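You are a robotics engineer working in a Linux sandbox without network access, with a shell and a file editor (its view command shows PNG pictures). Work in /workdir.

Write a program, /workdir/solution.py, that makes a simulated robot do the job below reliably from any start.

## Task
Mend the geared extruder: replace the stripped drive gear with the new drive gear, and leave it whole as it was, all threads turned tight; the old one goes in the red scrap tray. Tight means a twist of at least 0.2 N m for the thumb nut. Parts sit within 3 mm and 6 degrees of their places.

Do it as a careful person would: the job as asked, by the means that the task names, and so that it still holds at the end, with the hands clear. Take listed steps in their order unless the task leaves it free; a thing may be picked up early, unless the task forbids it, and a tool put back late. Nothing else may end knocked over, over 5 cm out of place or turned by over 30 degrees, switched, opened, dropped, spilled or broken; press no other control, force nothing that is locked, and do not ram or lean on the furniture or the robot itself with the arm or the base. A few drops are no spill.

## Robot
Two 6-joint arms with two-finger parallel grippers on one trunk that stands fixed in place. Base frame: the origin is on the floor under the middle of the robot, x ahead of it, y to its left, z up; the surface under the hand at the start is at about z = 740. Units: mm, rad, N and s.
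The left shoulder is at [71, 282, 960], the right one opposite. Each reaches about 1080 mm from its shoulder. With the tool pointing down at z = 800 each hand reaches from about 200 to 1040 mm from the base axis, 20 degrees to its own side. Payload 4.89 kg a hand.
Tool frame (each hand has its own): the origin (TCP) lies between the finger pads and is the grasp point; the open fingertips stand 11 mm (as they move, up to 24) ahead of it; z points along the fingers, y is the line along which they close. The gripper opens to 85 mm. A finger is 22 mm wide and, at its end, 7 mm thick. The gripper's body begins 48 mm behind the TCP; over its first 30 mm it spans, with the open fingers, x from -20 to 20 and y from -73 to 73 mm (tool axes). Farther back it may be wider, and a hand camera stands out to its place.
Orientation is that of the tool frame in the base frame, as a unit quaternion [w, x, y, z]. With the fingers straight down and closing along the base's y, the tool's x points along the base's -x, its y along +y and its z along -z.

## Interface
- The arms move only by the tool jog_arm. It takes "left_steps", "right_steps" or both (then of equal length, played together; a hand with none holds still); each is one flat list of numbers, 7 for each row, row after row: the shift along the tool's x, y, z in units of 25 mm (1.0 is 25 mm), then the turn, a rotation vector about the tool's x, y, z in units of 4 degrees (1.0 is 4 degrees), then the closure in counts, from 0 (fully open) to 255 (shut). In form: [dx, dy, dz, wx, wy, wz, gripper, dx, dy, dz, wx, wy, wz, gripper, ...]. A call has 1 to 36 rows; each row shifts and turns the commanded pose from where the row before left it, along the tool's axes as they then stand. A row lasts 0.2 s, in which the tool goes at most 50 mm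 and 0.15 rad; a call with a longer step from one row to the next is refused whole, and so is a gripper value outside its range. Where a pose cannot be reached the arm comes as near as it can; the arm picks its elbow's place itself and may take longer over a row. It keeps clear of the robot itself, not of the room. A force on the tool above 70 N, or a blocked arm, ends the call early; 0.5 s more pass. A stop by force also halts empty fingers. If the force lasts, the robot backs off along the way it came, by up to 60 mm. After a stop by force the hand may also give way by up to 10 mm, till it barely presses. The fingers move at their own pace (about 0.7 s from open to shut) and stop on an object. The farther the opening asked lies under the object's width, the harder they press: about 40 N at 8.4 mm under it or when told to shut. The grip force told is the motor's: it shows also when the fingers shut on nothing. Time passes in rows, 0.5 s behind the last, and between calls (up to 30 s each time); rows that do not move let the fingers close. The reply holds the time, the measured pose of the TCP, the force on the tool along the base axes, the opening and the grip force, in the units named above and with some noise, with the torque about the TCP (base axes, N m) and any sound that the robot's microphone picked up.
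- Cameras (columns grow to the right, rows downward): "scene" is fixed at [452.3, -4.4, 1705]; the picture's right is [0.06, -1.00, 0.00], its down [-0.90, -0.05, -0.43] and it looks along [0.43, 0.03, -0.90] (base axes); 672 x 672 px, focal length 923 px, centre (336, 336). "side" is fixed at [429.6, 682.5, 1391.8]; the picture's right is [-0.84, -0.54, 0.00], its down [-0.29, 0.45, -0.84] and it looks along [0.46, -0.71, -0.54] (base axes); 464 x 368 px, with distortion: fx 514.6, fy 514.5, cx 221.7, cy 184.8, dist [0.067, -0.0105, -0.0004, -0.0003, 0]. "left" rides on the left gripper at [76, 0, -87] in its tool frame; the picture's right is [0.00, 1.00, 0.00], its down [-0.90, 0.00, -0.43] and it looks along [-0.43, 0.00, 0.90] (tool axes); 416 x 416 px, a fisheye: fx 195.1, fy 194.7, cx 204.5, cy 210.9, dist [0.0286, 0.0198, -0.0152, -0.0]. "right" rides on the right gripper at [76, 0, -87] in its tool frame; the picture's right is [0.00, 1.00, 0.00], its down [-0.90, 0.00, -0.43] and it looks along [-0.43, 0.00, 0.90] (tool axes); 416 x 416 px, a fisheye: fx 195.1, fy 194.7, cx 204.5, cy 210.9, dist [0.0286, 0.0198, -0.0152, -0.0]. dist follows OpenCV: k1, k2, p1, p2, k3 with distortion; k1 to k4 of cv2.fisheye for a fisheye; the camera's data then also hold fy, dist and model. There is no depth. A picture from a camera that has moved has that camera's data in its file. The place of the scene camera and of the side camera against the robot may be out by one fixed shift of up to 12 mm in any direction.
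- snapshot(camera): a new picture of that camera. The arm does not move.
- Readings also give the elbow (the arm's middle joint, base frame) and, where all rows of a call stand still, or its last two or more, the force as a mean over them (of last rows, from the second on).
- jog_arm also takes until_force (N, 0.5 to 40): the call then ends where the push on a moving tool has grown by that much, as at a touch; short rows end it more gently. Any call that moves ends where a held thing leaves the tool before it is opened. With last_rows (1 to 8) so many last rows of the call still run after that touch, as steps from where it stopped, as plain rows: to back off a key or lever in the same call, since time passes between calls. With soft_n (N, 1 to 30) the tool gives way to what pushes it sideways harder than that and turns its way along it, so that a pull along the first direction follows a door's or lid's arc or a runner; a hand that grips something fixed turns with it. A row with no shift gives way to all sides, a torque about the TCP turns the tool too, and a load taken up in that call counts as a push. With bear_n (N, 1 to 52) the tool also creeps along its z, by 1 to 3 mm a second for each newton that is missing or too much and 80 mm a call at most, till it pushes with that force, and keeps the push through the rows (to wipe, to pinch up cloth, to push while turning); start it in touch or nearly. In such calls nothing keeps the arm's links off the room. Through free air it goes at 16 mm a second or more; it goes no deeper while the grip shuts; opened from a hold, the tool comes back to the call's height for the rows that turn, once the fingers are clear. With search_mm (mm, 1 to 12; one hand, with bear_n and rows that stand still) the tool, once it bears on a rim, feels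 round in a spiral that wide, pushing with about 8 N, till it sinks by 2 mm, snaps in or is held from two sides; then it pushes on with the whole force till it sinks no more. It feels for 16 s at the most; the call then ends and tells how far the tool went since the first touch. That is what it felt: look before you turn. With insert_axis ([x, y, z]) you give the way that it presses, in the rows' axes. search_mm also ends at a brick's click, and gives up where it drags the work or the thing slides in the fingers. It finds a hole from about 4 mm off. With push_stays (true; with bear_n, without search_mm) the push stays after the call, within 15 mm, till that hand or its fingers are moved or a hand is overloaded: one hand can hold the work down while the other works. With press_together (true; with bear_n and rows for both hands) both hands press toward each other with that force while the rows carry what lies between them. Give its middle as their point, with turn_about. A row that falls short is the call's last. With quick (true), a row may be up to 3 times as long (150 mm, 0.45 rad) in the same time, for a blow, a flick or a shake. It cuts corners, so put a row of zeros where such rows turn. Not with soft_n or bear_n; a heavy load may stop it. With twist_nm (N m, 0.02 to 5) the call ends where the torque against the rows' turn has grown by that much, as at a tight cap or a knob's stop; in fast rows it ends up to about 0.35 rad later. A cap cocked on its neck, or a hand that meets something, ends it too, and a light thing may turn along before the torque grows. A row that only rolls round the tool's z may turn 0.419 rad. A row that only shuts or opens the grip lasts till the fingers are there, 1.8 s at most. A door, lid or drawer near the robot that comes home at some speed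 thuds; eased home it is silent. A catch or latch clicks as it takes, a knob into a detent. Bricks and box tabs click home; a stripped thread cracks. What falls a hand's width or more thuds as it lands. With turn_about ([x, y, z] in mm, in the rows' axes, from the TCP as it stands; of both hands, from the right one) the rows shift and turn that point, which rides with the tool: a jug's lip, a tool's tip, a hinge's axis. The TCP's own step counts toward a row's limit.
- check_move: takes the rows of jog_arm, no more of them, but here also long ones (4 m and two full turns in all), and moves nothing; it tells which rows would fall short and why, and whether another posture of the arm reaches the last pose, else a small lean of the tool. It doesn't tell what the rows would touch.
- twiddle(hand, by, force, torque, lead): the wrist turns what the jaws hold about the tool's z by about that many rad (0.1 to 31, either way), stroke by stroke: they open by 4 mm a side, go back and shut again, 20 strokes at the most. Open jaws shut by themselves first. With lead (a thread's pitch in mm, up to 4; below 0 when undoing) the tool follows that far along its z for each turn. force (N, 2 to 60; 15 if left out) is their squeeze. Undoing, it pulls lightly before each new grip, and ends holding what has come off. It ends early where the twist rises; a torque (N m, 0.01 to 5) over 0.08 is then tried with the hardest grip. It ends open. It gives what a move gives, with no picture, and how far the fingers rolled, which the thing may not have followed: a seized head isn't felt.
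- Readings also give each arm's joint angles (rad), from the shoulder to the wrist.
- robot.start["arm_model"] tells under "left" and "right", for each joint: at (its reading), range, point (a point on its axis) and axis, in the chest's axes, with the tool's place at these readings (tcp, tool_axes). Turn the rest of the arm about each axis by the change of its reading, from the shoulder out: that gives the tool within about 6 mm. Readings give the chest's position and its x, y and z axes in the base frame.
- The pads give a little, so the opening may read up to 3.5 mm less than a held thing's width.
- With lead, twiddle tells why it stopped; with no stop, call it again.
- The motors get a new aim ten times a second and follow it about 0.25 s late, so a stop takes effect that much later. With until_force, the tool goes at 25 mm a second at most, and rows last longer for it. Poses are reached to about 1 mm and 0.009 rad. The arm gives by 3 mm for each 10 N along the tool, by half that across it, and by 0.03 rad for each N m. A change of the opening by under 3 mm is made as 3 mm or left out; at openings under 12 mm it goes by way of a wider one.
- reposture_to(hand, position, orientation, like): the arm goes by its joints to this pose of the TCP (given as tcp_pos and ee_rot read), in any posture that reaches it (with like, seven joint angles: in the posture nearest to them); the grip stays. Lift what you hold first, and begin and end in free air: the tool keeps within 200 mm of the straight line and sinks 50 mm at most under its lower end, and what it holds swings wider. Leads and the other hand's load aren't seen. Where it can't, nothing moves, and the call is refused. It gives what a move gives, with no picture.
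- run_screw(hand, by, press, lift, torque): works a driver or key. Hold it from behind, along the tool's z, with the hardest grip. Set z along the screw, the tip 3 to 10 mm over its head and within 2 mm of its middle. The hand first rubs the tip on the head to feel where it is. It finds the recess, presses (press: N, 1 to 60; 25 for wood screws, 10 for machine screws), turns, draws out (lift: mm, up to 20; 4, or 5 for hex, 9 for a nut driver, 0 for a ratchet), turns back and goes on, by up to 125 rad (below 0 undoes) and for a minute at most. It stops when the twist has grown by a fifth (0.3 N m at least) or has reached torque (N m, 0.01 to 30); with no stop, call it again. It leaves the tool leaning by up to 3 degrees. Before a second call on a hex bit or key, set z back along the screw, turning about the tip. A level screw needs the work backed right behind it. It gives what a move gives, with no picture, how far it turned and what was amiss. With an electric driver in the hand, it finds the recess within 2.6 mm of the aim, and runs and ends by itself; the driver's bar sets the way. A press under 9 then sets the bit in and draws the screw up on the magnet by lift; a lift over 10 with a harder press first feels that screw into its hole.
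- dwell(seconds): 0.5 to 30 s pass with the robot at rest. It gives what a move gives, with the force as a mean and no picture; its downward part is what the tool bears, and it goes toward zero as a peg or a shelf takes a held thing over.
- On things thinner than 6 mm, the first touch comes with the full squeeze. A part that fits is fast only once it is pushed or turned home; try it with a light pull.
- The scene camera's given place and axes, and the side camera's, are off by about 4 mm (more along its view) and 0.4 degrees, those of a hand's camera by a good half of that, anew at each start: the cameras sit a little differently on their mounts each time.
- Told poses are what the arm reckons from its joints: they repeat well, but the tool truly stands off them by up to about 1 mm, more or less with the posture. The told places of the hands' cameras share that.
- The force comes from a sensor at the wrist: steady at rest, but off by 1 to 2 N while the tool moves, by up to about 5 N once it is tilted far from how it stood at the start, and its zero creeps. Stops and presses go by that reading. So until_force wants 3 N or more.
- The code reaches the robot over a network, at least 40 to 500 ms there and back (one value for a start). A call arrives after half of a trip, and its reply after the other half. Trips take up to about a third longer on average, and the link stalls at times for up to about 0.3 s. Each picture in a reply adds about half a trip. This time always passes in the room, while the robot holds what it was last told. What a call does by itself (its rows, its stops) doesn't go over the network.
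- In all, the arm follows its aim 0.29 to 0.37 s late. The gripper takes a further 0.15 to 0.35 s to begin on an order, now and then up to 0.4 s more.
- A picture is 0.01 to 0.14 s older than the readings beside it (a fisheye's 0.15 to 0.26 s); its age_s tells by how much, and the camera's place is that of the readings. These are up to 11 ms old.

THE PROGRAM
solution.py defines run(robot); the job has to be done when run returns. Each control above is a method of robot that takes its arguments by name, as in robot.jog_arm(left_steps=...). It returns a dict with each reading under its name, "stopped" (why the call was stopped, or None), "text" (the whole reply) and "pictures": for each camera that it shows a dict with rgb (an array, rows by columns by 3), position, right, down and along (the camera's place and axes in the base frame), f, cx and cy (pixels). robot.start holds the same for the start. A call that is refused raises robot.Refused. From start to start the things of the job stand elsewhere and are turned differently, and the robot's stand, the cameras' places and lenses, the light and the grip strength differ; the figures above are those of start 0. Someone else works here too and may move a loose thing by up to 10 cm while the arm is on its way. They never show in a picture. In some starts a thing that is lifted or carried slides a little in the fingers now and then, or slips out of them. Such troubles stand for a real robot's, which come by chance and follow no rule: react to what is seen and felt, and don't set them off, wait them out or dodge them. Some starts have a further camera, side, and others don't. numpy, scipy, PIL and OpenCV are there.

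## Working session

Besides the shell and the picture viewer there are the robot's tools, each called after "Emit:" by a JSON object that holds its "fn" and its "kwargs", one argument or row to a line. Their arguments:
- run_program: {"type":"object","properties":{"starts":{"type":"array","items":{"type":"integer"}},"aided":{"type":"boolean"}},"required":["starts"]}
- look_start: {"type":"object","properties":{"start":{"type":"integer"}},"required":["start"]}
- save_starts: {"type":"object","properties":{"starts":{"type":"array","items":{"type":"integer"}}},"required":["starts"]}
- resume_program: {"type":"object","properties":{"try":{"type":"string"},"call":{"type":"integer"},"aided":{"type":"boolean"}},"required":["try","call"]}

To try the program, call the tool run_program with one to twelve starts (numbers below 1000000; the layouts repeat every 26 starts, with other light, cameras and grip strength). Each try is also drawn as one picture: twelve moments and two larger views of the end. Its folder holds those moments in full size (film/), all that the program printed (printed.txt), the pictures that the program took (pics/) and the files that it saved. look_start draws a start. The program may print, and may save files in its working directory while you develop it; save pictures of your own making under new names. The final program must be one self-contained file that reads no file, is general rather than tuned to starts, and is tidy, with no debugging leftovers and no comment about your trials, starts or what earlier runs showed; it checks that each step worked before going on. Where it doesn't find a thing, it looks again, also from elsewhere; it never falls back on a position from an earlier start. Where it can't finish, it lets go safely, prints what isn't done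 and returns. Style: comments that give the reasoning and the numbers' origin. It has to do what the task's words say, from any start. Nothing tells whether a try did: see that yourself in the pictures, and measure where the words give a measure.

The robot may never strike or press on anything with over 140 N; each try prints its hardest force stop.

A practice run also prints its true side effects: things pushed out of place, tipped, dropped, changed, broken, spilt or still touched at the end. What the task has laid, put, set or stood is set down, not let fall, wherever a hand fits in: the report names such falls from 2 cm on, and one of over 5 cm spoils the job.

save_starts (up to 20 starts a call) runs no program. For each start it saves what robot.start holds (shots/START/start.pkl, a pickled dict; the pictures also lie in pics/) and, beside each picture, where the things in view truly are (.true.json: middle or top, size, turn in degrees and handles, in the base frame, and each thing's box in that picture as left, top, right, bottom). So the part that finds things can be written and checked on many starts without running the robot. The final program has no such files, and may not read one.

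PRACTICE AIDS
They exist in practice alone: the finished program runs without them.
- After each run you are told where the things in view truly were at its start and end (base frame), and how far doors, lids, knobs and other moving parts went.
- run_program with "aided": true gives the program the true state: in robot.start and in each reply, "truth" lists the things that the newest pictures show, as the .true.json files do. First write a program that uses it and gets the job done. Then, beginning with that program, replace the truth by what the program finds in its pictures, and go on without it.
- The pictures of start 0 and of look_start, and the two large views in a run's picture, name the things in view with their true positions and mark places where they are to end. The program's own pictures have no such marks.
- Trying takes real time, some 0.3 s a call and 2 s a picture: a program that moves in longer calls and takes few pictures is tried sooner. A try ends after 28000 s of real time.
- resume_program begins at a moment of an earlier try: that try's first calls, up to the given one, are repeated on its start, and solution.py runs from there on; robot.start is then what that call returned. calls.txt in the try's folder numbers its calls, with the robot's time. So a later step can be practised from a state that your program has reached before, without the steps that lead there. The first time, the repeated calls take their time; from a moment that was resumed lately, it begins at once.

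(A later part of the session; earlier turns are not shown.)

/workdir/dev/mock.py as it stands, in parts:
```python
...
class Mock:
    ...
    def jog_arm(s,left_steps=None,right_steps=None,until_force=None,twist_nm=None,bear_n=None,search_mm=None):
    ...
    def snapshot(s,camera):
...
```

View /workdir/runs/015_start88/film.png

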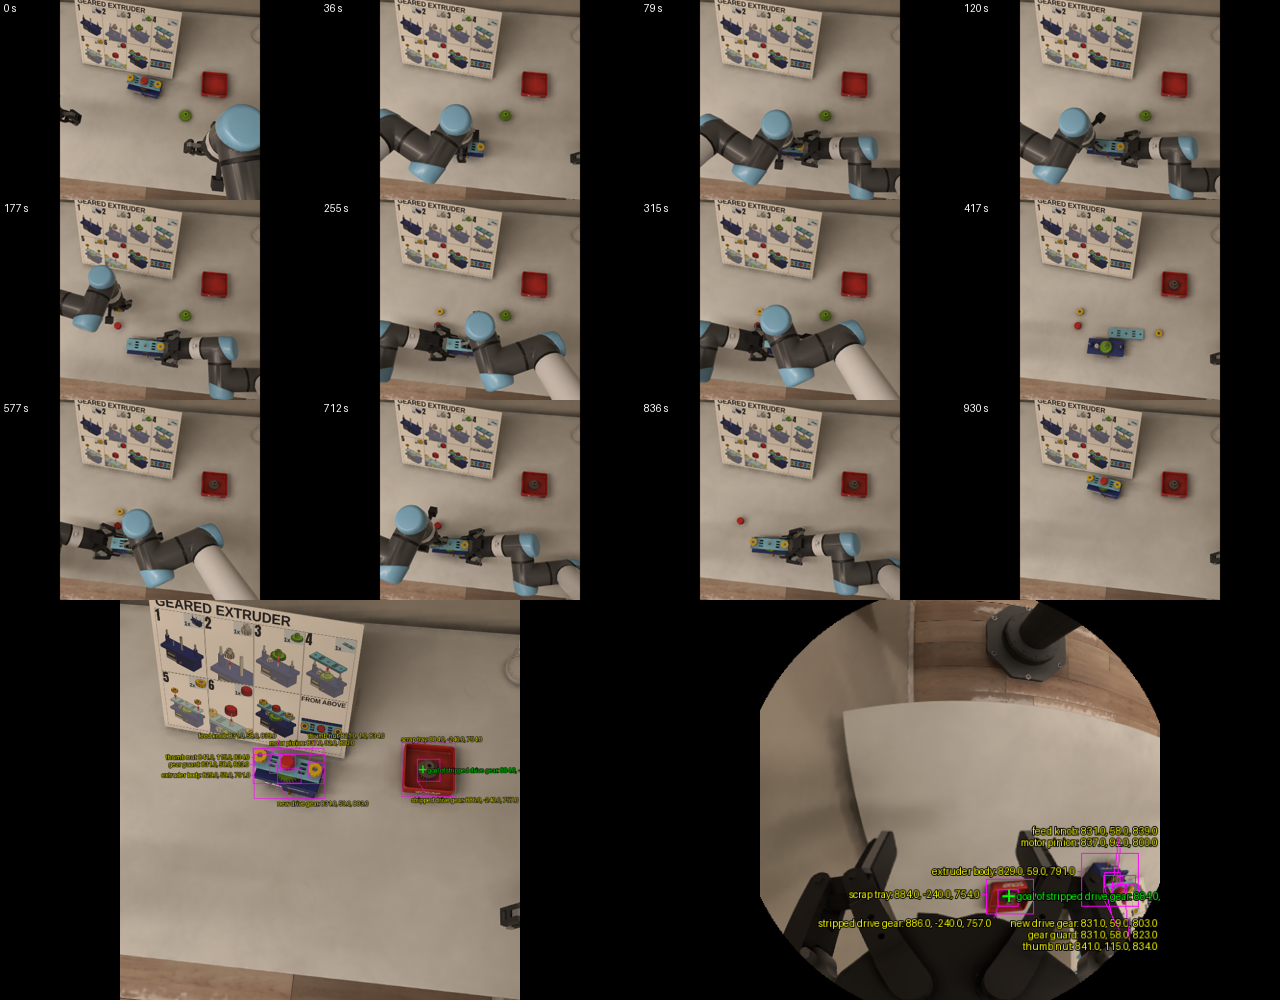

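```bash
cd /workdir && ls runs/015_start88/pics | grep png | tr '\n' ' '; echo; sed -n 560,1338p solution.py
```

```text
000_left.png 000_right.png 000_scene.png 000_side.png 005_left.png 016_left.png 018_left.png 021_left.png 024_left.png 028_right.png 030_right.png 033_right.png 035_right.png 044_left.png 060_left.png 101_left.png 109_right.png 142_right.png 155_right.png 164_right.png 166_right.png 172_right.png 174_right.png 180_right.png 187_right.png 189_right.png 203_right.png 205_scene.png 207_left.png 219_right.png 231_left.png 233_left.png 235_left.png 242_right.png 248_right.png 257_right.png 259_right.png 265_right.png 275_right.png 308_right.png 314_right.png 320_left.png 327_left.png 334_left.png 365_left.png 372_left.png 383_right.png 390_left.png 396_left.png 412_left.png 418_scene.png 420_left.png 429_left.png 
            lost.lose(self.pose @ self.hold)
            raise Setback(f"the {lost.kind.name} has slipped out of the fingers")
        return stopped

    def move(self, *ways, opening=None, pace=40):
        """Go through free air.  The last row stands still, for sharp pictures and readings."""
        stopped = self.play(self.rows_through(ways, pace) + [STILL], opening)
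        miss = self.aim.inverse() @ self.pose
        distance, angle = np.linalg.norm(miss.p), Rotation.from_matrix(miss.R).magnitude()
        if distance > 3 or angle > 0.025:    # more than the joints' friction explains
            self.aim = self.pose
        if stopped or distance > 15:
            raise Setback(f"the {self.name} arm did not get there ({stopped or 'out of reach'})")

    def settle(self, goal):
        """Take out the millimetre or so by which friction leaves the tool off its aim."""
        for slop in (0.3, 0.9, 0.9):     # each move brings some 0.4 mm of scatter of its own
            here = self.pose
            turn = goal.R @ here.R.T
            if (gap(here.p, goal.p) < slop and abs(here.p[2] - goal.p[2]) < 1.5
                    and Rotation.from_matrix(turn).magnitude() < 0.015 * slop):
                return
            self.move(Pose(self.aim.p + goal.p - here.p, turn @ self.aim.R), pace=20)

    def feel(self, shift, force=5, pace=4):
        """Move straight and gently, stopping at a touch; tell whether there was one."""
        start, way = self.aim, shift / np.linalg.norm(shift)
        touched = self.play(self.rows_through([Pose(start.p + shift, start.R)], pace), until_force=force)
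        if touched:    # the commanded pose stays on the line, as far as the tool got
            self.aim = Pose(start.p + way * ((self.pose.p - start.p) @ way), start.R)
        return bool(touched)

    def set_jaws(self, opening):
        self.play([STILL, STILL], opening)

    def balls(self, tool):
        """The gripper and its load, were the tool at this pose."""
        balls = hand_balls(tool, max(self.opening, self.width))
        return np.vstack([balls, part_balls(self.load.kind, tool @ self.hold)]) if self.load else balls


# -------------------------------------------------------------------- the job

LEANS = np.radians([0, 10, 20, 30])    # a lean outward gains some 4 mm of reach a degree
MARGINS = (8, -4)                      # the balls overstate the fingers, so at a pinch they may overlap
FOR_FITTING = {"leans": [0], "ends": [0], "margins": MARGINS[:1]}   # upright, and as it came off
SPARE_OPENING = 20.0                   # open jaws stand this much wider than the part
NUT_RUN = 6.4                          # a nut's travel from tight to free, 6 mm of thread and its start
KNOB_RUN = 5.0                         # the knob's bore grips over about this length

# Both arms reach here with room to lean, and the bench's edge is still a hand away.
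SITE = np.array([575.0, 20.0])
# Room to keep free: on the bench, the lanes at either end of the extruder in which the
# steadying hand's camera hangs; above them, that hand's fingers and its rising wrist,
# each with its distance from the extruder's middle.
LANES = Kind("lanes", "", (330, 38), 30, None, is_round=False)
BERTH = ((Kind("fingers", "", (75, 30), 105, None, is_round=False), 80),
         (Kind("wrist", "", (70, 135), 260, None, is_round=False), 245))

BENCH_GRID = np.array([[x, y, BENCH, 0] for x in range(400, 1100, 10) for y in range(-520, 521, 10)])


def has_room(kind, tool, things, margin):
    """Whether the hand, opened for a part of this kind, can come straight down to this pose."""
    return headroom(hand_balls(tool, kind.grip_width + SPARE_OPENING), things, margin) > 5


class Way(NamedTuple):
    """How a part is taken: the hand's turn against it, its lean, and its margin to other things."""
    turn: float = 0.0
    lean: float = 0.0
    margin: float = -math.inf

    def cost(self):
        """A good margin counts for more than any turn, and the full lean as much as half a turn."""
        return abs(self.turn) + 6 * self.lean - self.margin


@dataclass(eq=False)
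class Part:
    kind: Kind
    hand: Hand = None        # the hand that takes it off and puts it on
    seat: Pose = None        # its place in `Job.frame`, turned as the hand is that works on it
    pin_top: float = 0.0     # height of what it is slid over
    on_pin: float = None     # its height above the seat, while it is on the extruder
    pose: Pose = None        # where it lies on the bench, or where it last was if it is lost
    lost: bool = False

    def lose(self, last):
        self.pose, self.on_pin, self.lost = last, None, True


class Job:
    def __init__(self, robot):
        self.robot = robot
        readings = dict(robot.start)
        self.left, self.right = self.hands = [Hand(robot, name, readings) for name in ("left", "right")]
        self.holder = None               # the hand that steadies the extruder
        self.home = None                 # where the extruder stood
        self.bare = np.zeros(len(BENCH_GRID), bool)    # the cells that were seen to be bench

        # A hand cannot work at the end where the other holds, so each takes the nut on its own side.
        # The right hand works on the guard and the gears with its camera turned to its own side.
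        self.extruder, self.tray = Part(EXTRUDER, lost=True), Part(TRAY, lost=True)
        self.new_gear = Part(NEW_GEAR, self.right, Pose.flat(0, 0, DECK_TOP, math.pi / 2), SHAFT_TOP, lost=True)
        self.old_gear = Part(OLD_GEAR, self.right, self.new_gear.seat, SHAFT_TOP, 0.0)
        self.guard = Part(GUARD, self.right, Pose.flat(0, 0, POST_TOP, math.pi / 2), SHAFT_TOP, 0.0)
        self.knob = Part(KNOB, self.left, Pose.flat(0, 0, KNOB_SEAT), SHAFT_TOP, 0.0)
        self.left_nut, self.right_nut = (
            Part(NUT, hand, Pose.flat(0, hand.side * STUD_SPAN, GUARD_TOP), STUD_TOP, 0.0) for hand in self.hands)
        self.parts = [self.extruder, self.tray, self.new_gear, self.old_gear, self.guard, self.knob,
                      self.left_nut, self.right_nut]

    # ---- where things are

    @property
    def frame(self):
        """The extruder's pose with y along its length, pointing to the robot's left."""
        pose = self.extruder.pose
        return Pose.flat(*pose.p, wrap(pose.yaw + math.pi / 2, math.pi))

    def where(self, part):
        if part.on_pin is None or self.extruder.pose is None:
            return part.pose
        return (self.frame @ part.seat).raised(part.on_pin)

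    def is_scrapped(self, part):
        """Within 35 mm of the tray's middle, a gear cannot lie outside its walls."""
        return part is self.old_gear and part.pose and gap(part.pose.p, self.tray.pose.p) < 35

    def loose_parts(self):
        return [part for part in self.parts if part.seat and part.pose and not self.is_scrapped(part)]

    def in_lanes(self, part):
        return headroom(part_balls(part.kind, part.pose), [(LANES, self.extruder.pose)], 15) < math.inf

    def other(self, hand):
        return self.right if hand is self.left else self.left

    def berth(self, hand):
        return [(kind, self.frame @ Pose.flat(0, hand.side * distance, 0)) for kind, distance in BERTH]

    def things(self, *but):
        """What stands on the bench, as (kind, pose)."""
        things = [(part.kind, part.pose) for part in self.parts if part.pose and part not in but]
        return things + self.berth(self.holder) if self.holder and self.holder not in but else things

    # ---- looking

    def take_in(self, view):
        """Learn from any picture where there is bench, and whether something has been moved."""
        self.bare |= view.coloured("bench", BENCH_GRID[:, :3])
        for part in self.parts:
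            if part.pose and not part.lost and part is not self.extruder:
                score, pose = self.sight(view, part)
                if score > 0.75 and gap(pose.p, part.pose.p) > 30:
                    part.pose = pose
        return view

    def look(self, camera):
        mount = {hand.name: hand.mount for hand in self.hands}.get(camera, STILL)
        return self.take_in(View(self.robot.snapshot(camera=camera)["pictures"][camera], mount))

    def appearance(self, part):
        return DECK if part is self.extruder and self.guard.on_pin is None else part.kind

    def sight(self, view, part):
        """The best rough pose of a part in a picture, with its score; (0, None) if there is none."""
        kind = self.appearance(part)
        whole = None not in (self.knob.on_pin, self.left_nut.on_pin, self.right_nut.on_pin)
        found = extruder_sightings(view) if kind is EXTRUDER and whole else sightings(view, kind)
        # Patches of its colour that are known to be another part do not count.
        twins = [view.silhouette(other.kind, self.where(other)) for other in self.parts
                 if other is not part and self.extruder not in (part, other)
                 and other.kind.colour == kind.colour and self.where(other) and not other.lost]
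        best = 0, None
        for score, pose in found:
            u, v = view.project(pose.p + kind.height / 2 * UP)
            taken = any(cv2.pointPolygonTest(twin, (u, v), True) > -3 for twin in twins)
            distance, known = (gap(pose.p, part.pose.p), part.pose.yaw) if part.pose else (0.0, 0.0)
            if part.lost:                # far off, it may be the part's picture on the sheet
                score *= min(1, 1.15 - distance / 800)
            # Nothing is moved by more than 10 cm; the rest allows for a rough sighting.
            if score > best[0] and not taken and (part.lost or distance < 135):
                # A picture does not tell one end from the other, nor a round part's turn.
                yaw = known if kind.is_round else known + wrap(pose.yaw - known, math.pi)
                best = score, Pose.flat(*pose.p, yaw)
        return best

    def observe(self, view, part):
        """Bring a part's pose up to date from a close picture; tell whether it is now exact."""
        if part.on_pin is not None:
            part = self.extruder
        kind = self.appearance(part)
        rough = self.sight(view, part)[1]
        exact = measure(view, kind, [part.pose, rough] if rough else [part.pose])
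        # The deck's edges give a millimetre or two, so the guard's last measure is worth more;
        # and while a hand holds the extruder, that measure stays good.
        if part is self.extruder and self.holder and (kind is DECK or not exact):
            return True
        if kind is DECK and exact and gap(exact.p, part.pose.p) < 4:
            return True
        if not (exact or rough):
            part.lose(part.pose)
            raise Setback(f"the {part.kind.name} is not where it was")
        part.pose = exact or rough
        return exact is not None

    def seen_on_pin(self, view, part):
        """The height above its seat at which the picture shows a part; None if it is not there."""
        seat = self.frame @ part.seat
        shares = {height: view.coloured(part.kind.colour, seat.raised(height).place(part.kind.face)).mean()
                  for height in np.arange(0, part.pin_top - part.seat.p[2], 2.0)}
        height = max(shares, key=shares.get)
        return height if shares[height] > 0.5 else None

    def wider_views(self):
        """Pictures of the bench from one place after another."""
        for camera in ("scene", "side"):
            if camera in self.robot.start["pictures"]:
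                yield self.look(camera)
        for hand in self.hands:
            for x, y, yaw in ((560, 150, 0), (780, 220, -0.8), (720, -40, 0.8), (780, -20, 0)):
                lookout = Pose(np.array([x, hand.side * y, 960.0]), pointing(hand.side * yaw))
                self.travel(hand, lookout, FULL_OPENING)
                yield self.look(hand.name)
            self.rest(hand)

    def find_on_pin(self, part):
        """Look from two sides, since from one a part that lies behind the pin would look the same."""
        for yaw in (-part.hand.side * math.pi / 2, 0):
            self.travel(part.hand, Pose(self.frame.p + 170 * UP, pointing(yaw)), FULL_OPENING)
            height = self.seen_on_pin(self.look(part.hand.name), part)
            if height is None:
                break
        else:
            part.pose, part.on_pin, part.lost = None, height, False
        self.rest(part.hand)

    def find_on_bench(self, part):
        best = 0, None
        for view in self.wider_views():
            best = max(best, self.sight(view, part), key=lambda sighting: sighting[0])
            if best[0] > 0.65:
                break
        for hand in self.hands:
            self.rest(hand)
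        if best[0] < 0.45:
            raise Setback(f"the {part.kind.name} is nowhere to be seen")
        part.pose, part.lost = best[1], False

    def find_missing(self):
        for part in self.parts:
            if part.lost and part.seat and self.home:
                self.find_on_pin(part)
            if part.lost:
                self.find_on_bench(part)

    def survey(self):
        views = [self.take_in(View(picture)) for picture in self.robot.start["pictures"].values()]
        for part in (self.extruder, self.tray, self.new_gear):
            score, pose = max((self.sight(view, part) for view in views), key=lambda sighting: sighting[0])
            if part.lost and score > 0.55:
                part.pose, part.lost = pose, False
        for hand in self.hands:
            self.rest(hand)
        self.find_missing()

    def calibrate(self, hand):
        """Find how the camera truly sits, by looking at the guard from three sides of the tool's axis."""
        self.rest(self.other(hand))
        first = math.copysign(1.5, -hand.aim.R[0, 1])    # the side that the hand faces already
        views = []
        for yaw, height in ((first, 150), (0, 210), (-first, 150)):
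            self.travel(hand, Pose(self.extruder.pose.p + height * UP, pointing(yaw)), FULL_OPENING)
            views.append(self.look(hand.name))
            if len(views) == 1:
                self.observe(views[0], self.extruder)
                continue
            pose, quality, mount = fit(views, EXTRUDER, self.extruder.pose, slide_freedom(EXTRUDER), hand.mount)
< truncated lines 282-478 >
...2] > tool.p[2] + 16:    # more than a slide in the fingers explains
            # Something unseen may lie there, so the next spot has to be another one.
            self.bare &= np.linalg.norm(BENCH_GRID[:, :2] - spot.p[:2], axis=1) > 40
            raise Setback(f"the {part.kind.name} finds no footing there")
        part.pose = spot
        self.withdraw(hand)

    def park(self, hand):
        """Lay the load beside the extruder, where its own hand can take it later."""
        part, standing = hand.load, self.things()
        first_choice = (self.frame @ Pose.flat(85, part.hand.side * 130, 0)).p
        for margin, yaw in ((28, part.seat.yaw if part is self.guard else 0), (18, 0), (18, math.pi / 2)):
            for spot in self.spots_round(first_choice, yaw, 300):
                tool = spot @ hand.hold.inverse()
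                if (spot.p[0] > SITE[0] - 30 and hand.reaches(tool, 20)
                        and self.is_free(part.kind, spot, standing + [(LANES, self.extruder.pose)], margin)
                        and has_room(part.kind, tool, standing, margin / 2) and self.handy(part, spot)):
                    return self.lay_down(hand, spot)
        raise Setback(f"there is no room for the {part.kind.name}")

    def lay_elsewhere(self, part):
        hand, _ = self.best_hand(part, part.pose)
        self.rest(self.other(hand))
        self.take(hand, part)
        self.park(hand)

    def bring_near(self, part):
        """See that a loose part lies out of the lanes, and where its own hand can take it upright."""
        if part.pose and (self.in_lanes(part) or not self.handy(part, part.pose)):
            self.let_go()
            # If it has fallen close to something, that has to make way first.
            for other in self.loose_parts():
                if (other is not part and gap(other.pose.p, part.pose.p) < 90
                        and self.hemmed_in(part) and self.ways_for(other, other.pose)):
                    self.lay_elsewhere(other)
            if gap(part.pose.p, self.extruder.pose.p) < 150 and self.hemmed_in(part):
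                self.pull_aside(part)
            self.lay_elsewhere(part)

    # ---- threads and push fit

    def stroke(self, hand, nut, sense, opening, pace=0.415, **options):
        """Turn a nut through the wrist's whole range; `sense` is 1 to screw it down, -1 up."""
        level = hand.pose.p[2] - grasp_on(NUT, self.where(nut)).p[2]
        hand.play([STILL, np.r_[0, 0, level, 0, 0, 0]] + hand.rolls(-sense * ROLL_LIMIT - hand.wound),
                  NUT.grip_width + 8)
        start = hand.wound
        angle = sense * ROLL_LIMIT - start
        # The arm's give takes up the thread's advance: going ahead by all of it makes only 3 N.
        ahead = np.r_[0, 0, angle / (2 * math.pi) * PITCH, 0, 0, 0]
        stopped = hand.play([STILL, ahead] + hand.rolls(angle, pace) + [STILL], opening, **options)
        if not hand.grips(NUT.grip_width):
            nut.lose(self.where(nut))
            raise Setback("the thumb nut is not between the fingers")
        nut.on_pin = float(np.clip(nut.on_pin - (hand.wound - start) / (2 * math.pi) * PITCH, 0, NUT_RUN))
        return stopped

    def unwind(self, hand):
        hand.play(hand.rolls(hand.wound_at(Pose(hand.aim.p, pointing(0))) - hand.wound))

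    def unscrew(self, hand, nut):
        """Undo a nut till a light pull lifts it off."""
        for _ in range(12):
            if nut.on_pin >= NUT_RUN:
                self.grip(hand, nut)
                hand.hold.p[0] = 0       # it has been turning about the tool's axis
                hand.load = nut
                if not hand.feel(14 * UP, force=6):
                    return self.unwind(hand)
                hand.load = None
            self.stroke(hand, nut, -1, 0)
        raise Setback("the thumb nut does not come off its thread")

    def tighten(self, hand):
        """Tighten in small steps with the full grip; tell whether the nut took the twist.

        0.2 N m is asked and one reading scatters by 0.04, so the aim is 0.3 as a mean of three.
        The twist grows by 0.7 N m a radian, till the fingers slip over the nut's lobes.
        """
        hand.play([STILL] + hand.rolls(-hand.wound) + [STILL] * 2, NUT.grip_width + 8)
        idle, twists, most = hand.reading("moment")[2], [], 0.0
        hand.set_jaws(0)
        while most < 0.3 and len(twists) < 18:
            hand.play(hand.rolls(0.07) + [STILL] * 2)
            twists.append(hand.reading("moment")[2] - idle)
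            most = max(most, sum(twists[-3:]) / 3)
        return most > 0.25               # a weak grip slips short of the aim

    def screw_down(self, hand, nut):
        """Run a nut down with a light grip, which slips before the thread is harmed; then tighten it."""
        self.reach_for(hand, nut)
        for _ in range(12):
            pace = 0.415 if nut.on_pin > 1.2 else 0.2
            if self.stroke(hand, nut, 1, NUT.grip_width - 2, pace, twist_nm=0.1) and self.tighten(hand):
                break
        else:
            raise Setback("the thumb nut does not get tight")
        if nut.on_pin > 1.3:
            raise Setback("the thumb nut binds before it reaches the guard")
        nut.on_pin = 0.0
        self.withdraw(hand)
        self.unwind(hand)

    def press_knob(self, hand):
        """Press the knob home with the shut fingertips, which cannot slide as a grip would."""
        tool = self.frame @ self.knob.seat @ Pose((KNOB.height + tip_length(0)) * UP, pointing(0))
        hand.set_jaws(0)
        hand.settle(tool.raised(14))
        if not hand.feel(-18 * UP):
            raise Setback("the feed knob is not on the shaft")
        hand.play([STILL] * 8, bear_n=50)    # a push fit takes up to 45 N
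        hand.move(tool.raised(4))
        hand.feel(-8 * UP, force=4, pace=2)
        if hand.pose.p[2] > tool.p[2] + 1.8:
            raise Setback("the feed knob has not gone home")
        self.knob.on_pin = 0.0
        self.travel(hand, hand.aim)

    # ---- putting parts on

    def check_hold(self, hand, view):
        """See whether the load has slid in the fingers.  The guard shows well enough to allow for it."""
        kind, expected = hand.load.kind, hand.pose @ hand.hold
        if kind is GUARD:
            pose, quality, _ = fit([view], kind, expected, [4, 0.5, 3, 0, 0.08, 0.02])
            if quality < 0.5 or pose.R[2, 2] < math.cos(0.05):
                raise Setback("the gear guard has slid in the fingers")
            hand.hold = hand.pose.inverse() @ pose
        else:
            pose, quality, _ = fit([view], kind, expected, [4, 0.5, 0, 0, 0, 0])
            # The jaws centre it, so it can slide only across them; feeling for the pin makes up for 3 mm.
            if quality < 0.15 or abs((pose.p - expected.p) @ hand.pose.R[:, 0]) > 3:
                raise Setback(f"the {kind.name} has slid in the fingers")

    def wiggle(self, hand, angle):
        """Turn to and fro under a light push, till teeth mesh or holes meet their studs."""
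        for turn in (angle, -2 * angle, angle):
            if hand.play(hand.rolls(turn, angle / 5), bear_n=6, twist_nm=0.3):
                return

    def slide_on(self, hand, part, rest):
        """Lower the load over its pin till it lies `rest` above its seat."""
        entry = part.pin_top - part.seat.p[2]
        self.travel(hand, (self.frame @ part.seat).raised(entry) @ hand.hold.inverse())
        view = self.look(hand.name)
        self.observe(view, self.extruder)
        self.check_hold(hand, view)
        tool = self.frame @ part.seat @ hand.hold.inverse()
        hand.move(tool.raised(entry + 5), pace=15)
        hand.settle(tool.raised(entry + 5))
        for attempt in range(5):
            hand.feel((tool.p[2] + rest - 6 - hand.pose.p[2]) * UP, force=6, pace=3)
            height = hand.pose.p[2] - tool.p[2]
            if height < rest + 4:        # what stops a part on its way leaves it 8 mm high or more
                part.on_pin = rest
                return self.withdraw(hand)
            if height > entry - 4 and attempt % 2 == 0:
                hand.play([STILL] * 2, bear_n=8, search_mm=5)
            else:
                self.wiggle(hand, 0.05 if part is self.guard else 0.2)    # a tooth spans 0.26 rad
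        raise Setback(f"the {part.kind.name} does not go on")

    # ---- the steps

    def carry_extruder_to(self, hand, spot):
        self.lay_down(hand, spot)
        if not self.observe(self.look(hand.name), self.extruder) or gap(self.extruder.pose.p, spot.p) > 20:
            raise Setback("the extruder does not stand where it was put")

    def fetch_extruder(self):
        """Bring the extruder to the site, lengthwise between the hands."""
        hand, _ = self.best_hand(self.extruder, self.extruder.pose)
        self.reach_for(hand, self.extruder)
        self.home = self.home or self.extruder.pose
        yaw = math.copysign(math.pi / 2, self.extruder.pose.yaw)
        things = self.things(self.extruder)
        site = next((spot for spot in self.spots_round(SITE, yaw, 150) if self.is_free(LANES, spot, things)), None)
        if site is None:
            raise Setback("there is no free stretch of bench to work on")
        self.grip(hand, self.extruder)
        hand.load, self.extruder.pose = self.extruder, None
        self.carry_extruder_to(hand, site)

    def return_extruder(self):
        self.let_go()
        for hand in self.hands:
            self.rest(hand)
        self.look("scene")               # something may have been put in its place meanwhile
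        things = self.things(self.extruder)
        home = next((spot for spot in self.spots_round(self.home.p, self.home.yaw, 30)
                     if headroom(part_balls(EXTRUDER, spot), things, 3) == math.inf), self.home)
        hand, way = self.best_hand(self.extruder, home)
        self.take(hand, self.extruder, way)
        self.carry_extruder_to(hand, home)
        self.rest(hand)

    def remove(self, part):
        if part.on_pin is not None:
            self.steady_for(part)
            self.take(part.hand, part)
            self.park(part.hand)

    def tray_way(self, hand, leans):
        spot = Pose.flat(*self.tray.pose.p[:2], BENCH + TRAY_FLOOR)
        way = self.best_way(hand, OLD_GEAR, spot, self.things(self.tray, self.old_gear), leans)
        if way is None:
            raise Setback("the scrap tray is out of reach")
        return Pose.flat(*spot.p, way.turn), way.lean

    def scrap_old_gear(self):
        """Lay the old gear flat in the tray; it is taken with the lean that the tray's distance asks."""
        gear, hand = self.old_gear, self.old_gear.hand
        if not self.is_scrapped(gear):
            self.bring_near(gear)
            self.steady_for(gear)
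            lean = self.tray_way(hand, LEANS)[1]
            self.take(hand, gear, None if gear.on_pin is None else Way(0, lean), leans=[lean])
            # The load hides what is right under it, so the tray is first measured from beside it.
            for aside in (110, 0):
                tool = self.tray_way(hand, [lean])[0] @ Pose.flat(0, hand.side * aside, 40) @ hand.hold.inverse()
                self.travel(hand, tool)
                if not self.observe(self.look(hand.name), self.tray):
                    raise Setback("the scrap tray cannot be made out")
            self.lay_down(hand, self.tray_way(hand, [lean])[0])
            if self.look(hand.name).coloured("brown", gear.pose.place(OLD_GEAR.face)).mean() < 0.3:
                gear.lose(gear.pose)
                raise Setback("the stripped drive gear is not seen in the tray")

    def install(self, part):
        hand = part.hand
        self.bring_near(part)
        self.steady_for(part)
        self.take(hand, part, **FOR_FITTING)
        self.slide_on(hand, part, {NUT: NUT_RUN, KNOB: KNOB_RUN}.get(part.kind, 0.0))
        if part.kind is NUT:
            self.screw_down(hand, part)
        elif part is self.knob:
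            self.press_knob(hand)
        if self.seen_on_pin(self.look(hand.name), part) is None:
            part.lose(self.where(part))
            raise Setback(f"the {part.kind.name} is not seen in its place")

    def steps(self):
        return [
            ("find the extruder, the new gear and the tray", self.survey),
            ("bring the extruder near", self.fetch_extruder),
            ("check the left camera", partial(self.calibrate, self.left)),
            ("check the right camera", partial(self.calibrate, self.right)),
            ("lay the new gear ready", partial(self.bring_near, self.new_gear)),
            ("pull off the knob", partial(self.remove, self.knob)),
            ("undo the left nut", partial(self.remove, self.left_nut)),
            ("undo the right nut", partial(self.remove, self.right_nut)),
            ("lift off the guard", partial(self.remove, self.guard)),
            ("lay the old gear in the tray", self.scrap_old_gear),
            ("fit the new gear", partial(self.install, self.new_gear)),
            ("fit the guard", partial(self.install, self.guard)),
            ("tighten the right nut", partial(self.install, self.right_nut)),
            ("tighten the left nut", partial(self.install, self.left_nut)),
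            ("press on the knob", partial(self.install, self.knob)),
            ("put the extruder back", self.return_extruder),
        ]

    def clear_hands(self):
        """Set down whatever is held, and bring both hands to rest."""
        for hand in self.hands:
            if hand.load is self.extruder:
                here = hand.pose @ hand.hold
                spots = self.spots_round(here.p, here.yaw, 150)
                self.lay_down(hand, next((spot for spot in spots if self.is_free(EXTRUDER, spot, self.things())),
                                         Pose.flat(*here.p[:2], BENCH, here.yaw)))
            elif hand.load:
                self.park(hand)
            elif hand is not self.holder:
                self.withdraw(hand)
        self.let_go()
        for hand in self.hands:
            self.rest(hand)


def attempt(job, name, step, tries=5):
    """Do a step; after a setback, clear the hands, look for what is lost, and try it again."""
    for count in range(tries):
        try:
            if count:
                job.clear_hands()
                job.find_missing()
            step()
            return True
        except (Setback, job.robot.Refused) as trouble:
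            print(f"Trying to {name}: {trouble}.")
    return False


def run(robot):
    job = Job(robot)
    steps = job.steps()
    for done, (name, step) in enumerate(steps):
        if not attempt(job, name, step):
            with suppress(Setback, robot.Refused):
                job.clear_hands()
            print("Not done: " + "; ".join(name for name, _ in steps[done:]) + ".")
            return
    print("The new gear is in, the extruder is whole and in its place, and the old gear is in the tray.")
```

```bash
cd /workdir && cat dev/mont.py; echo; awk '{print substr($0,1,170)}' runs/015_start88/calls.txt | sed -n '1,70p'; ls shots | head -40; cat shots/0/pics/000_scene.true.json 2>/dev/null | head -c 3000
```

```text
import sys,pickle
from PIL import Image, ImageDraw
# mont.py scale cols [crop=x0,y0,x1,y1] files...
a=sys.argv[1:]; sc=float(a[0]); cols=int(a[1]); a=a[2:]; crop=None
if a[0].startswith('crop='): crop=tuple(int(v) for v in a[0][5:].split(',')); a=a[1:]
ims=[]
for f in a:
    im=Image.fromarray(pickle.load(open(f,'rb'))['pic']['rgb']) if f.endswith('.pkl') else Image.open(f).convert('RGB')
    if crop: im=im.crop(crop)
    im=im.resize((int(im.width*sc),int(im.height*sc)),Image.LANCZOS); ImageDraw.Draw(im).text((3,3),f.split('/')[-1],fill=(255,0,255),font_size=14); ims.append(im)
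w=max(i.width for i in ims);h=max(i.height for i in ims)
W=Image.new('RGB',(w*cols,h*((len(ims)+cols-1)//cols)))
for i,im in enumerate(ims): W.paste(im,(w*(i%cols),h*(i//cols)))
W.save('/tmp/m.png')

1 2.5 s jog_arm
2 5.4 s jog_arm
3 10.4 s jog_arm
4 10.5 s snapshot
5 11.8 s jog_arm
6 14.4 s jog_arm
7 16.8 s jog_arm
8 20.2 s jog_arm
9 23.2 s jog_arm
10 24.8 s jog_arm
11 26.3 s jog_arm
12 26.4 s snapshot
13 28.1 s jog_arm
14 28.2 s snapshot
15 31.9 s jog_arm
16 32.0 s snapshot
17 35.7 s jog_arm
18 35.8 s snapshot
19 39.9 s jog_arm
20 44.0 s jog_arm
21 44.2 s snapshot
22 47.8 s jog_arm
23 47.9 s snapshot
24 51.6 s jog_arm
25 51.7 s snapshot
26 55.4 s jog_arm
27 55.5 s snapshot
28 61.0 s jog_arm
29 65.4 s jog_arm
30 67.8 s jog_arm
31 68.8 s jog_arm
32 73.5 s jog_arm
33 73.7 s snapshot
34 75.0 s jog_arm
35 77.6 s jog_arm
36 78.7 s jog_arm
37 80.5 s jog_arm
38 84.1 s jog_arm
39 85.6 s jog_arm
40 88.8 s jog_arm
41 91.8 s jog_arm
42 93.4 s jog_arm
43 95.0 s jog_arm
44 97.5 s jog_arm
45 97.6 s snapshot
46 98.9 s jog_arm
47 101.6 s jog_arm
48 102.7 s jog_arm
49 106.1 s jog_arm
50 110.8 s jog_arm
51 115.4 s jog_arm
52 120.2 s jog_arm
53 124.8 s jog_arm
54 129.6 s jog_arm
55 134.2 s jog_arm
56 138.9 s jog_arm
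57 143.5 s jog_arm
58 148.5 s jog_arm
59 153.0 s jog_arm
60 158.0 s jog_arm
61 162.6 s jog_arm
62 167.5 s jog_arm
63 168.7 s jog_arm
64 170.2 s jog_arm
65 172.4 s jog_arm
66 174.0 s jog_arm
67 177.2 s jog_arm
68 180.2 s jog_arm
69 181.8 s jog_arm
70 183.4 s jog_arm
0
1
10
11
12
13
14
15
16
17
18
19
2
20
21
22
23
24
25
3
4
5
6
7
8
9
{"time_s": 0.0, "things": [{"name": "extruder body", "centre": [929.0, 180.0, 791.0], "size": [140.0, 65.0, 103.0], "yaw": -89.0, "tilt": 0, "foot_top_z": [740.0, 843.0], "box": [138, 274, 267, 344]}, {"name": "motor pinion", "centre": [931.0, 214.0, 800.0], "size": [23.0, 23.0, 21.0], "yaw": -89.0, "tilt": 0, "foot_top_z": [790.0, 811.0], "box": [163, 292, 179, 307]}, {"name": "new drive gear", "centre": [836.0, 87.0, 753.0], "size": [51.0, 51.0, 27.0], "yaw": 151.0, "tilt": 0, "foot_top_z": [740.0, 767.0], "box": [256, 376, 302, 421]}, {"name": "gear guard", "centre": [932.0, 180.0, 823.0], "size": [140.0, 40.0, 8.0], "yaw": -89.0, "tilt": 0, "foot_top_z": [819.0, 827.0], "box": [132, 265, 264, 306]}, {"name": "thumb nut", "centre": [931.0, 238.0, 834.0], "size": [27.0, 27.0, 14.0], "yaw": -89.0, "tilt": 0, "foot_top_z": [827.0, 841.0], "box": [130, 265, 158, 291]}, {"name": "thumb nut", "centre": [933.0, 122.0, 834.0], "size": [27.0, 27.0, 14.0], "yaw": -89.0, "tilt": 0, "foot_top_z": [827.0, 841.0], "box": [237, 269, 264, 295]}, {"name": "feed knob", "centre": [932.0, 180.0, 839.0], "size": [30.0, 30.0, 18.0], "yaw": -89.0, "tilt": 0, "foot_top_z": [830.0, 848.0], "box": [182, 264, 212, 295]}, {"name": "stripped drive gear", "centre": [932.0, 180.0, 803.0], "size": [51.0, 51.0, 27.0], "yaw": -82.0, "tilt": 0, "foot_top_z": [790.0, 817.0], "box": [179, 294, 225, 318]}, {"name": "red scrap tray", "top": [742.0, -95.0, 744.0], "size": [98.0,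 98.0], "yaw": -40.0}, {"name": "scrap tray", "centre": [742.0, -95.0, 754.0], "size": [110.0, 110.0, 28.0], "yaw": -40.0, "tilt": 0, "foot_top_z": [740.0, 768.0], "box": [371, 417, 492, 558]}]}
```

```bash
cd /workdir && P=runs/015_start88/pics; python3 dev/mont.py 2.4 4 crop=140,130,270,260 $P/016_left.png $P/021_left.png $P/044_left.png $P/060_left.png $P/390_left.png $P/396_left.png $P/412_left.png $P/420_left.png && cp /tmp/m.png /tmp/knob.png; python3 dev/mont.py 3.2 1 crop=60,0,400,270 $P/205_scene.png && cp /tmp/m.png /tmp/sheet.png
```

```text
(no output)
```

View /tmp/knob.png

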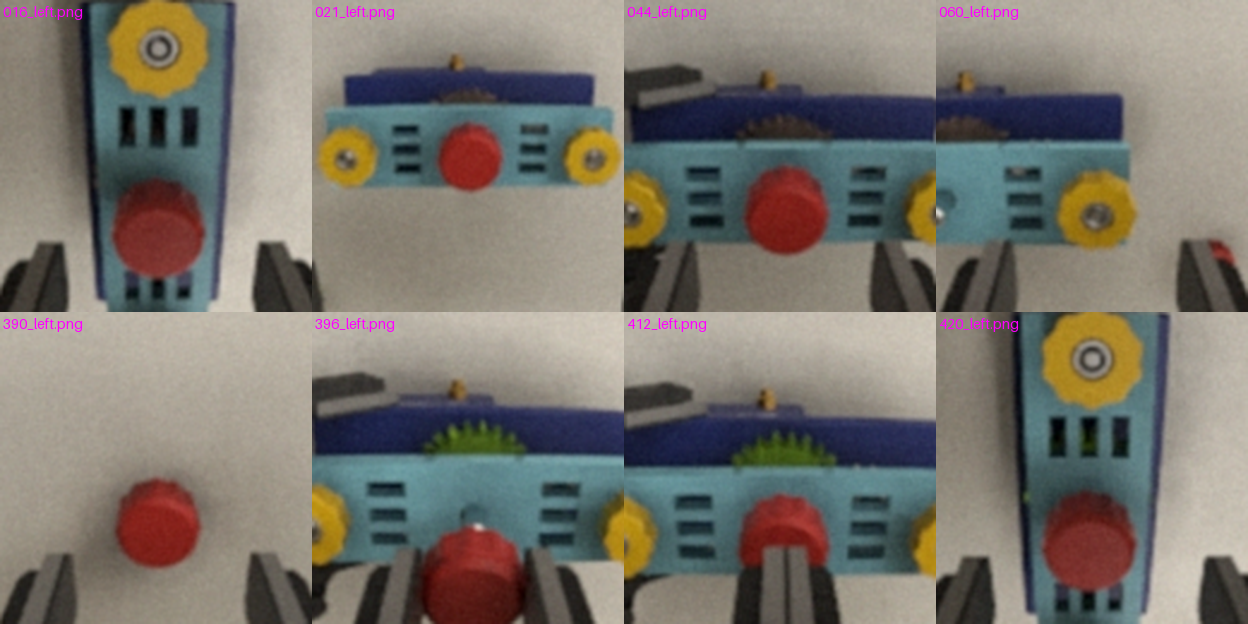

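View /tmp/sheet.png

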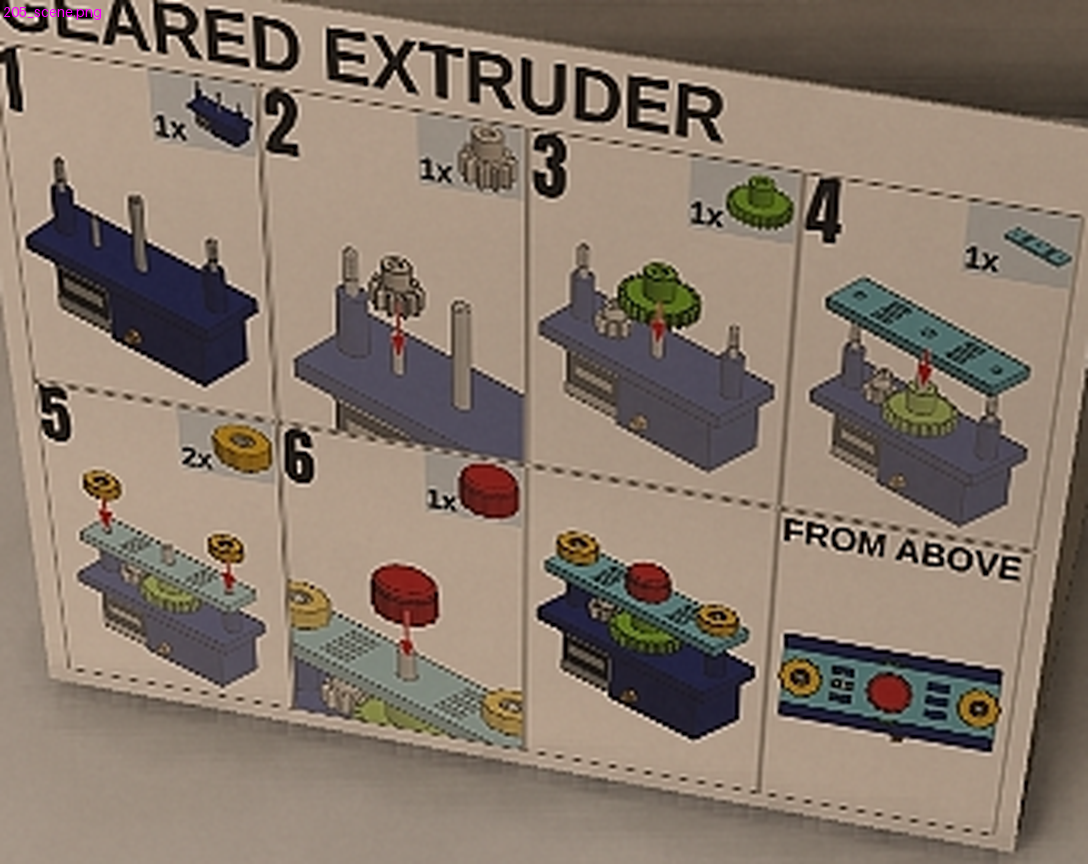

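```bash
cd /workdir && cp solution.py dev/solution_015.py && cmp solution.py runs/015_start75/solution.py && md5sum solution.py && awk 'NR>=205{printf "%s %.1f %s | ", $1, $2-p, $4; if (NR%6==0) print ""} {p=$2}' runs/015_start75/calls.txt; echo; sed -n 470,562p solution.py
```

```text
732e3fbd4103d85aed1f1b215003f146  solution.py
205 7.5 jog_arm | 206 4.6 jog_arm | 207 4.6 jog_arm | 208 2.2 jog_arm | 209 1.7 jog_arm | 210 1.4 jog_arm | 
211 1.5 jog_arm | 212 1.4 jog_arm | 213 1.5 jog_arm | 214 1.4 jog_arm | 215 1.7 jog_arm | 216 1.6 jog_arm | 
217 1.1 jog_arm | 218 0.1 snapshot | 219 1.1 jog_arm | 220 2.1 jog_arm | 221 1.9 jog_arm | 222 5.3 jog_arm | 
223 2.4 jog_arm | 224 0.1 snapshot | 225 5.4 jog_arm | 226 4.4 jog_arm | 227 2.6 jog_arm | 228 1.0 jog_arm | 
229 4.1 jog_arm | 230 0.1 snapshot | 231 2.8 jog_arm | 232 0.1 snapshot | 233 1.4 jog_arm | 234 3.2 jog_arm | 
235 1.7 jog_arm | 236 1.9 jog_arm | 237 3.1 jog_arm | 238 0.1 snapshot | 239 1.4 jog_arm | 240 1.3 jog_arm | 
241 1.6 jog_arm | 242 4.7 jog_arm | 243 1.3 jog_arm | 244 1.8 jog_arm | 245 1.7 jog_arm | 246 1.6 jog_arm | 
247 0.2 snapshot | 248 1.3 jog_arm | 249 2.5 jog_arm | 250 1.3 jog_arm | 251 2.8 jog_arm | 252 6.2 jog_arm | 
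253 4.7 jog_arm | 254 5.2 jog_arm | 255 4.5 jog_arm | 256 5.2 jog_arm | 257 4.7 jog_arm | 258 6.2 jog_arm | 
259 4.7 jog_arm | 260 5.6 jog_arm | 261 4.7 jog_arm | 262 6.6 jog_arm | 263 4.8 jog_arm | 264 4.7 jog_arm | 
265 2.0 jog_arm | 266 1.7 jog_arm | 267 1.4 jog_arm | 268 1.5 jog_arm | 269 1.4 jog_arm | 270 1.6 jog_arm | 
271 1.4 jog_arm | 272 1.5 jog_arm | 273 1.5 jog_arm | 274 1.5 jog_arm | 275 1.8 jog_arm | 276 1.7 jog_arm | 
277 1.4 jog_arm | 278 0.2 snapshot | 279 3.1 jog_arm | 280 0.2 snapshot | 281 1.3 jog_arm | 282 2.7 jog_arm | 
283 1.8 jog_arm | 284 1.9 jog_arm | 285 3.0 jog_arm | 286 0.2 snapshot | 287 1.4 jog_arm | 288 1.2 jog_arm | 
289 1.7 jog_arm | 290 5.0 jog_arm | 291 1.1 jog_arm | 292 2.1 jog_arm | 293 1.6 jog_arm | 294 1.8 jog_arm | 
295 1.3 jog_arm | 296 1.9 jog_arm | 297 2.4 jog_arm | 298 1.3 jog_arm | 299 1.1 jog_arm | 300 1.9 jog_arm | 
301 0.1 snapshot | 302 1.1 jog_arm | 303 2.1 jog_arm | 304 1.6 jog_arm | 305 4.1 jog_arm | 306 5.2 jog_arm | 
307 0.2 snapshot | 308 4.8 jog_arm | 309 0.1 snapshot | 310 1.4 jog_arm | 311 1.2 jog_arm | 312 2.6 jog_arm | 
313 2.6 jog_arm | 314 1.8 jog_arm | 315 3.5 jog_arm | 316 3.0 jog_arm | 317 1.6 jog_arm | 318 1.7 jog_arm | 
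319 0.1 snapshot | 320 4.6 jog_arm | 
        self.hold = None                 # and that part's pose in the tool frame

    def reading(self, what):
        return self.readings[f"{self.name}_{what}"]

    @property
    def pose(self):
        w, x, y, z = self.reading("ee_rot")
        return Pose(np.array(self.reading("tcp_pos"), float), Rotation.from_quat([x, y, z, w]).as_matrix())

    @property
    def width(self):
        return self.reading("gripper_width")

    @property
    def wound(self):
        """The wrist's angle, counted clockwise as seen from behind the tool."""
        return -self.side * self.reading("joint angles")[6]

    def grips(self, width):
        """The pads give, so the opening may read up to 3.5 mm short."""
        return width - 4.5 < self.width < width + 3

    # From the arm model: links of 425 and 392 mm and a wrist link of 100 mm move in one
    # upright plane; the wrist's centre lies 134 mm beside it and 242 mm behind the TCP.

    def _arm_plane(self, tool):
        wrist = tool.p - 242 * tool.R[:, 2] - self.shoulder
        offset = math.asin(134 / max(math.hypot(wrist[0], wrist[1]), 134))
        return wrist, math.atan2(wrist[1], wrist[0]) + self.side * offset

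    def wound_at(self, tool):
        return wrap(self._arm_plane(tool)[1] - math.atan2(-tool.R[0, 1], tool.R[1, 1]))

    def slack(self, tool):
        """How much farther the arm could stretch than this pose needs."""
        wrist, bearing = self._arm_plane(tool)
        out = heading(bearing)
        tilt = math.atan2(tool.R[:, 2] @ out, -tool.R[2, 2])
        return 817 - math.hypot(wrist @ out - 100 * math.cos(tilt), wrist[2] - 100 * math.sin(tilt))

    def reaches(self, tool, slack):
        return self.slack(tool) >= slack and abs(self.wound_at(tool)) < ROLL_LIMIT - 0.15

    def within_reach(self, tool):
        """The pose, drawn in toward the shoulder if need be."""
        inward = -heading(self._arm_plane(tool)[1])
        return Pose(tool.p + max(0, 4 - self.slack(tool)) * 1.1 * inward, tool.R)

    def between(self, a, b, pace):
        """Poses from a to b, a row apart, turning the way that the wrist's range allows."""
        spin = (self._arm_plane(b)[1] - self.wound_at(b)) - (self._arm_plane(a)[1] - self.wound_at(a))
        rest = Rotation.from_matrix(a.R.T @ yawed(-spin) @ b.R).as_rotvec()
        rows = max(np.linalg.norm(b.p - a.p) / pace, (abs(spin) + np.linalg.norm(rest)) / 0.14, 1)
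        return [Pose(a.p + t * (b.p - a.p), yawed(t * spin) @ a.R @ Rotation.from_rotvec(t * rest).as_matrix())
                for t in np.linspace(0, 1, math.ceil(rows) + 1)]

    def rows_through(self, ways, pace):
        rows = []
        for start, goal in zip([self.aim, *ways], ways):
            path = self.between(start, goal, pace)
            for a, b in zip(path, path[1:]):
                step = a.inverse() @ b
                rows.append(np.r_[step.p, Rotation.from_matrix(step.R).as_rotvec()])
        return rows

    @staticmethod
    def rolls(angle, pace=0.415):
        """Rows that only roll the wrist; such a row may turn 0.419 rad."""
        count = max(1, math.ceil(abs(angle) / pace))
        return [np.r_[0, 0, 0, 0, 0, angle / count]] * count

    def play(self, rows, opening=None, **options):
        """Run rows of a shift and a turn in the tool's axes; tell why they were cut short, if so."""
        if opening is not None:
            self.opening = opening
        closure = min(255.0, 3 * (85.3 - self.opening))
        stopped = None
        while rows and not stopped:
            flat = []
            for row in rows[:36]:
                self.aim = self.aim.nudged(row)
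                flat += [*map(float, row[:3] / 25), *map(float, np.degrees(row[3:]) / 4), closure]
            rows = rows[36:]
            self.readings.update(self.robot.jog_arm(**{self.name + "_steps": flat}, **options))
            stopped = self.readings["stopped"]
        if stopped or "bear_n" in options:
            self.aim = self.pose
        if self.load and self.width < self.load.kind.grip_width - 8:
            lost, self.load = self.load, None
            lost.lose(self.pose @ self.hold)
            raise Setback(f"the {lost.kind.name} has slipped out of the fingers")
        return stopped
```

```bash
cd /workdir && cat > solution.py <<'EOF'
import numpy as np
def run(robot):
    def twist(n=8):
        v = [robot.dwell(seconds=0.5)["left_moment"][2] for _ in range(n)]
        return np.mean(v), np.std(v) / n ** 0.5
    s = robot.start
    print("at the last step:", s["left_moment"], s["left_gripper_width"], s["left_gripper_force"], s["left_tcp_pos"])
    held = twist()
    r = robot.jog_arm(left_steps=[0, 0, 0, 0, 0, 0, 150] * 6)
    idle = twist()
    print("held", held, "idle", idle, "twist", held[0] - idle[0], "opening", r["left_gripper_width"])
    robot.jog_arm(left_steps=[0, 0, 0, 0, 0, 0, 255] * 5)
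    for i in range(12):
        robot.jog_arm(left_steps=[0, 0, 0, 0, 0, 1, 255] + [0, 0, 0, 0, 0, 0, 255] * 2)
        print("again, step", i + 1, "twist %.3f" % (twist(3)[0] - idle[0]))
    robot.jog_arm(left_steps=[0, 0, 0, 0, 0, 0, 120] * 5 + [0, 0, -1, 0, 0, 0, 120] * 3)
    robot.snapshot(camera="left")
EOF
```

```text
(no output)
```

Emit:
{"fn": "resume_program", "kwargs": {
  "try": "015_start75",
  "call": 274
}}

```text
start 75: the program ran to its end; ended at 790 s after 68 calls; force stops 0; side effects: ex body is still touched; picture: runs/016_start75/film.png
truly, at the start (base frame, mm): extruder body middle [859.0, 78.0, 791.0], turned -100.0 degrees; motor pinion middle [868.0, 111.0, 800.0], turned -100.0 degrees; new drive gear middle [880.0, -131.0, 753.0], turned -47.0 degrees; gear guard middle [862.0, 78.0, 823.0], turned -100.0 degrees; thumb nut middle [872.0, 135.0, 834.0], turned -100.0 degrees; thumb nut middle [852.0, 21.0, 834.0], turned -100.0 degrees; feed knob middle [862.0, 78.0, 839.0], turned -100.0 degrees; stripped drive gear middle [862.0, 78.0, 803.0], turned -93.0 degrees; red scrap tray top [738.0, -159.0, 744.0], turned 22.0 degrees; scrap tray middle [738.0, -159.0, 754.0], turned 22.0 degrees
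truly, at the end (base frame, mm): extruder body middle [569.0, 21.0, 792.0], turned -88.0 degrees; motor pinion middle [571.0, 55.0, 801.0], turned -98.0 degrees; new drive gear middle [572.0, 21.0, 804.0], turned 45.0 degrees; gear guard middle [572.0, 21.0, 823.0], turned -88.0 degrees; thumb nut middle [570.0, 79.0, 834.0], turned -20.0 degrees; thumb nut middle [574.0, -37.0, 834.0], turned -91.0 degrees; feed knob middle [659.0, 151.0, 749.0], turned -91.0 degrees; stripped drive gear middle [736.0, -156.0, 757.0], turned -172.0 degrees; red scrap tray top [738.0, -159.0, 744.0], turned 22.0 degrees; scrap tray middle [738.0, -159.0, 754.0], turned 22.0 degrees
at the last step: [0.16, 0.01, 0.32] 26.4 37.3 [571.8, 79.1, 853.2]
held (np.float64(0.1625), np.float64(0.015181197251863896)) idle (np.float64(0.0), np.float64(0.0017677669529663686)) twist 0.1625 opening 35.6
again, step 1 twist 0.220
again, step 2 twist 0.293
again, step 3 twist 0.307
again, step 4 twist 0.290
again, step 5 twist 0.250
again, step 6 twist 0.217
again, step 7 twist 0.153
again, step 8 twist 0.113
again, step 9 twist 0.050
again, step 10 twist 0.097
again, step 11 twist 0.167
again, step 12 twist 0.303
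```

```bash
cd /workdir && cp dev/solution_015.py solution.py && md5sum solution.py
```

```text
732e3fbd4103d85aed1f1b215003f146  solution.py
```

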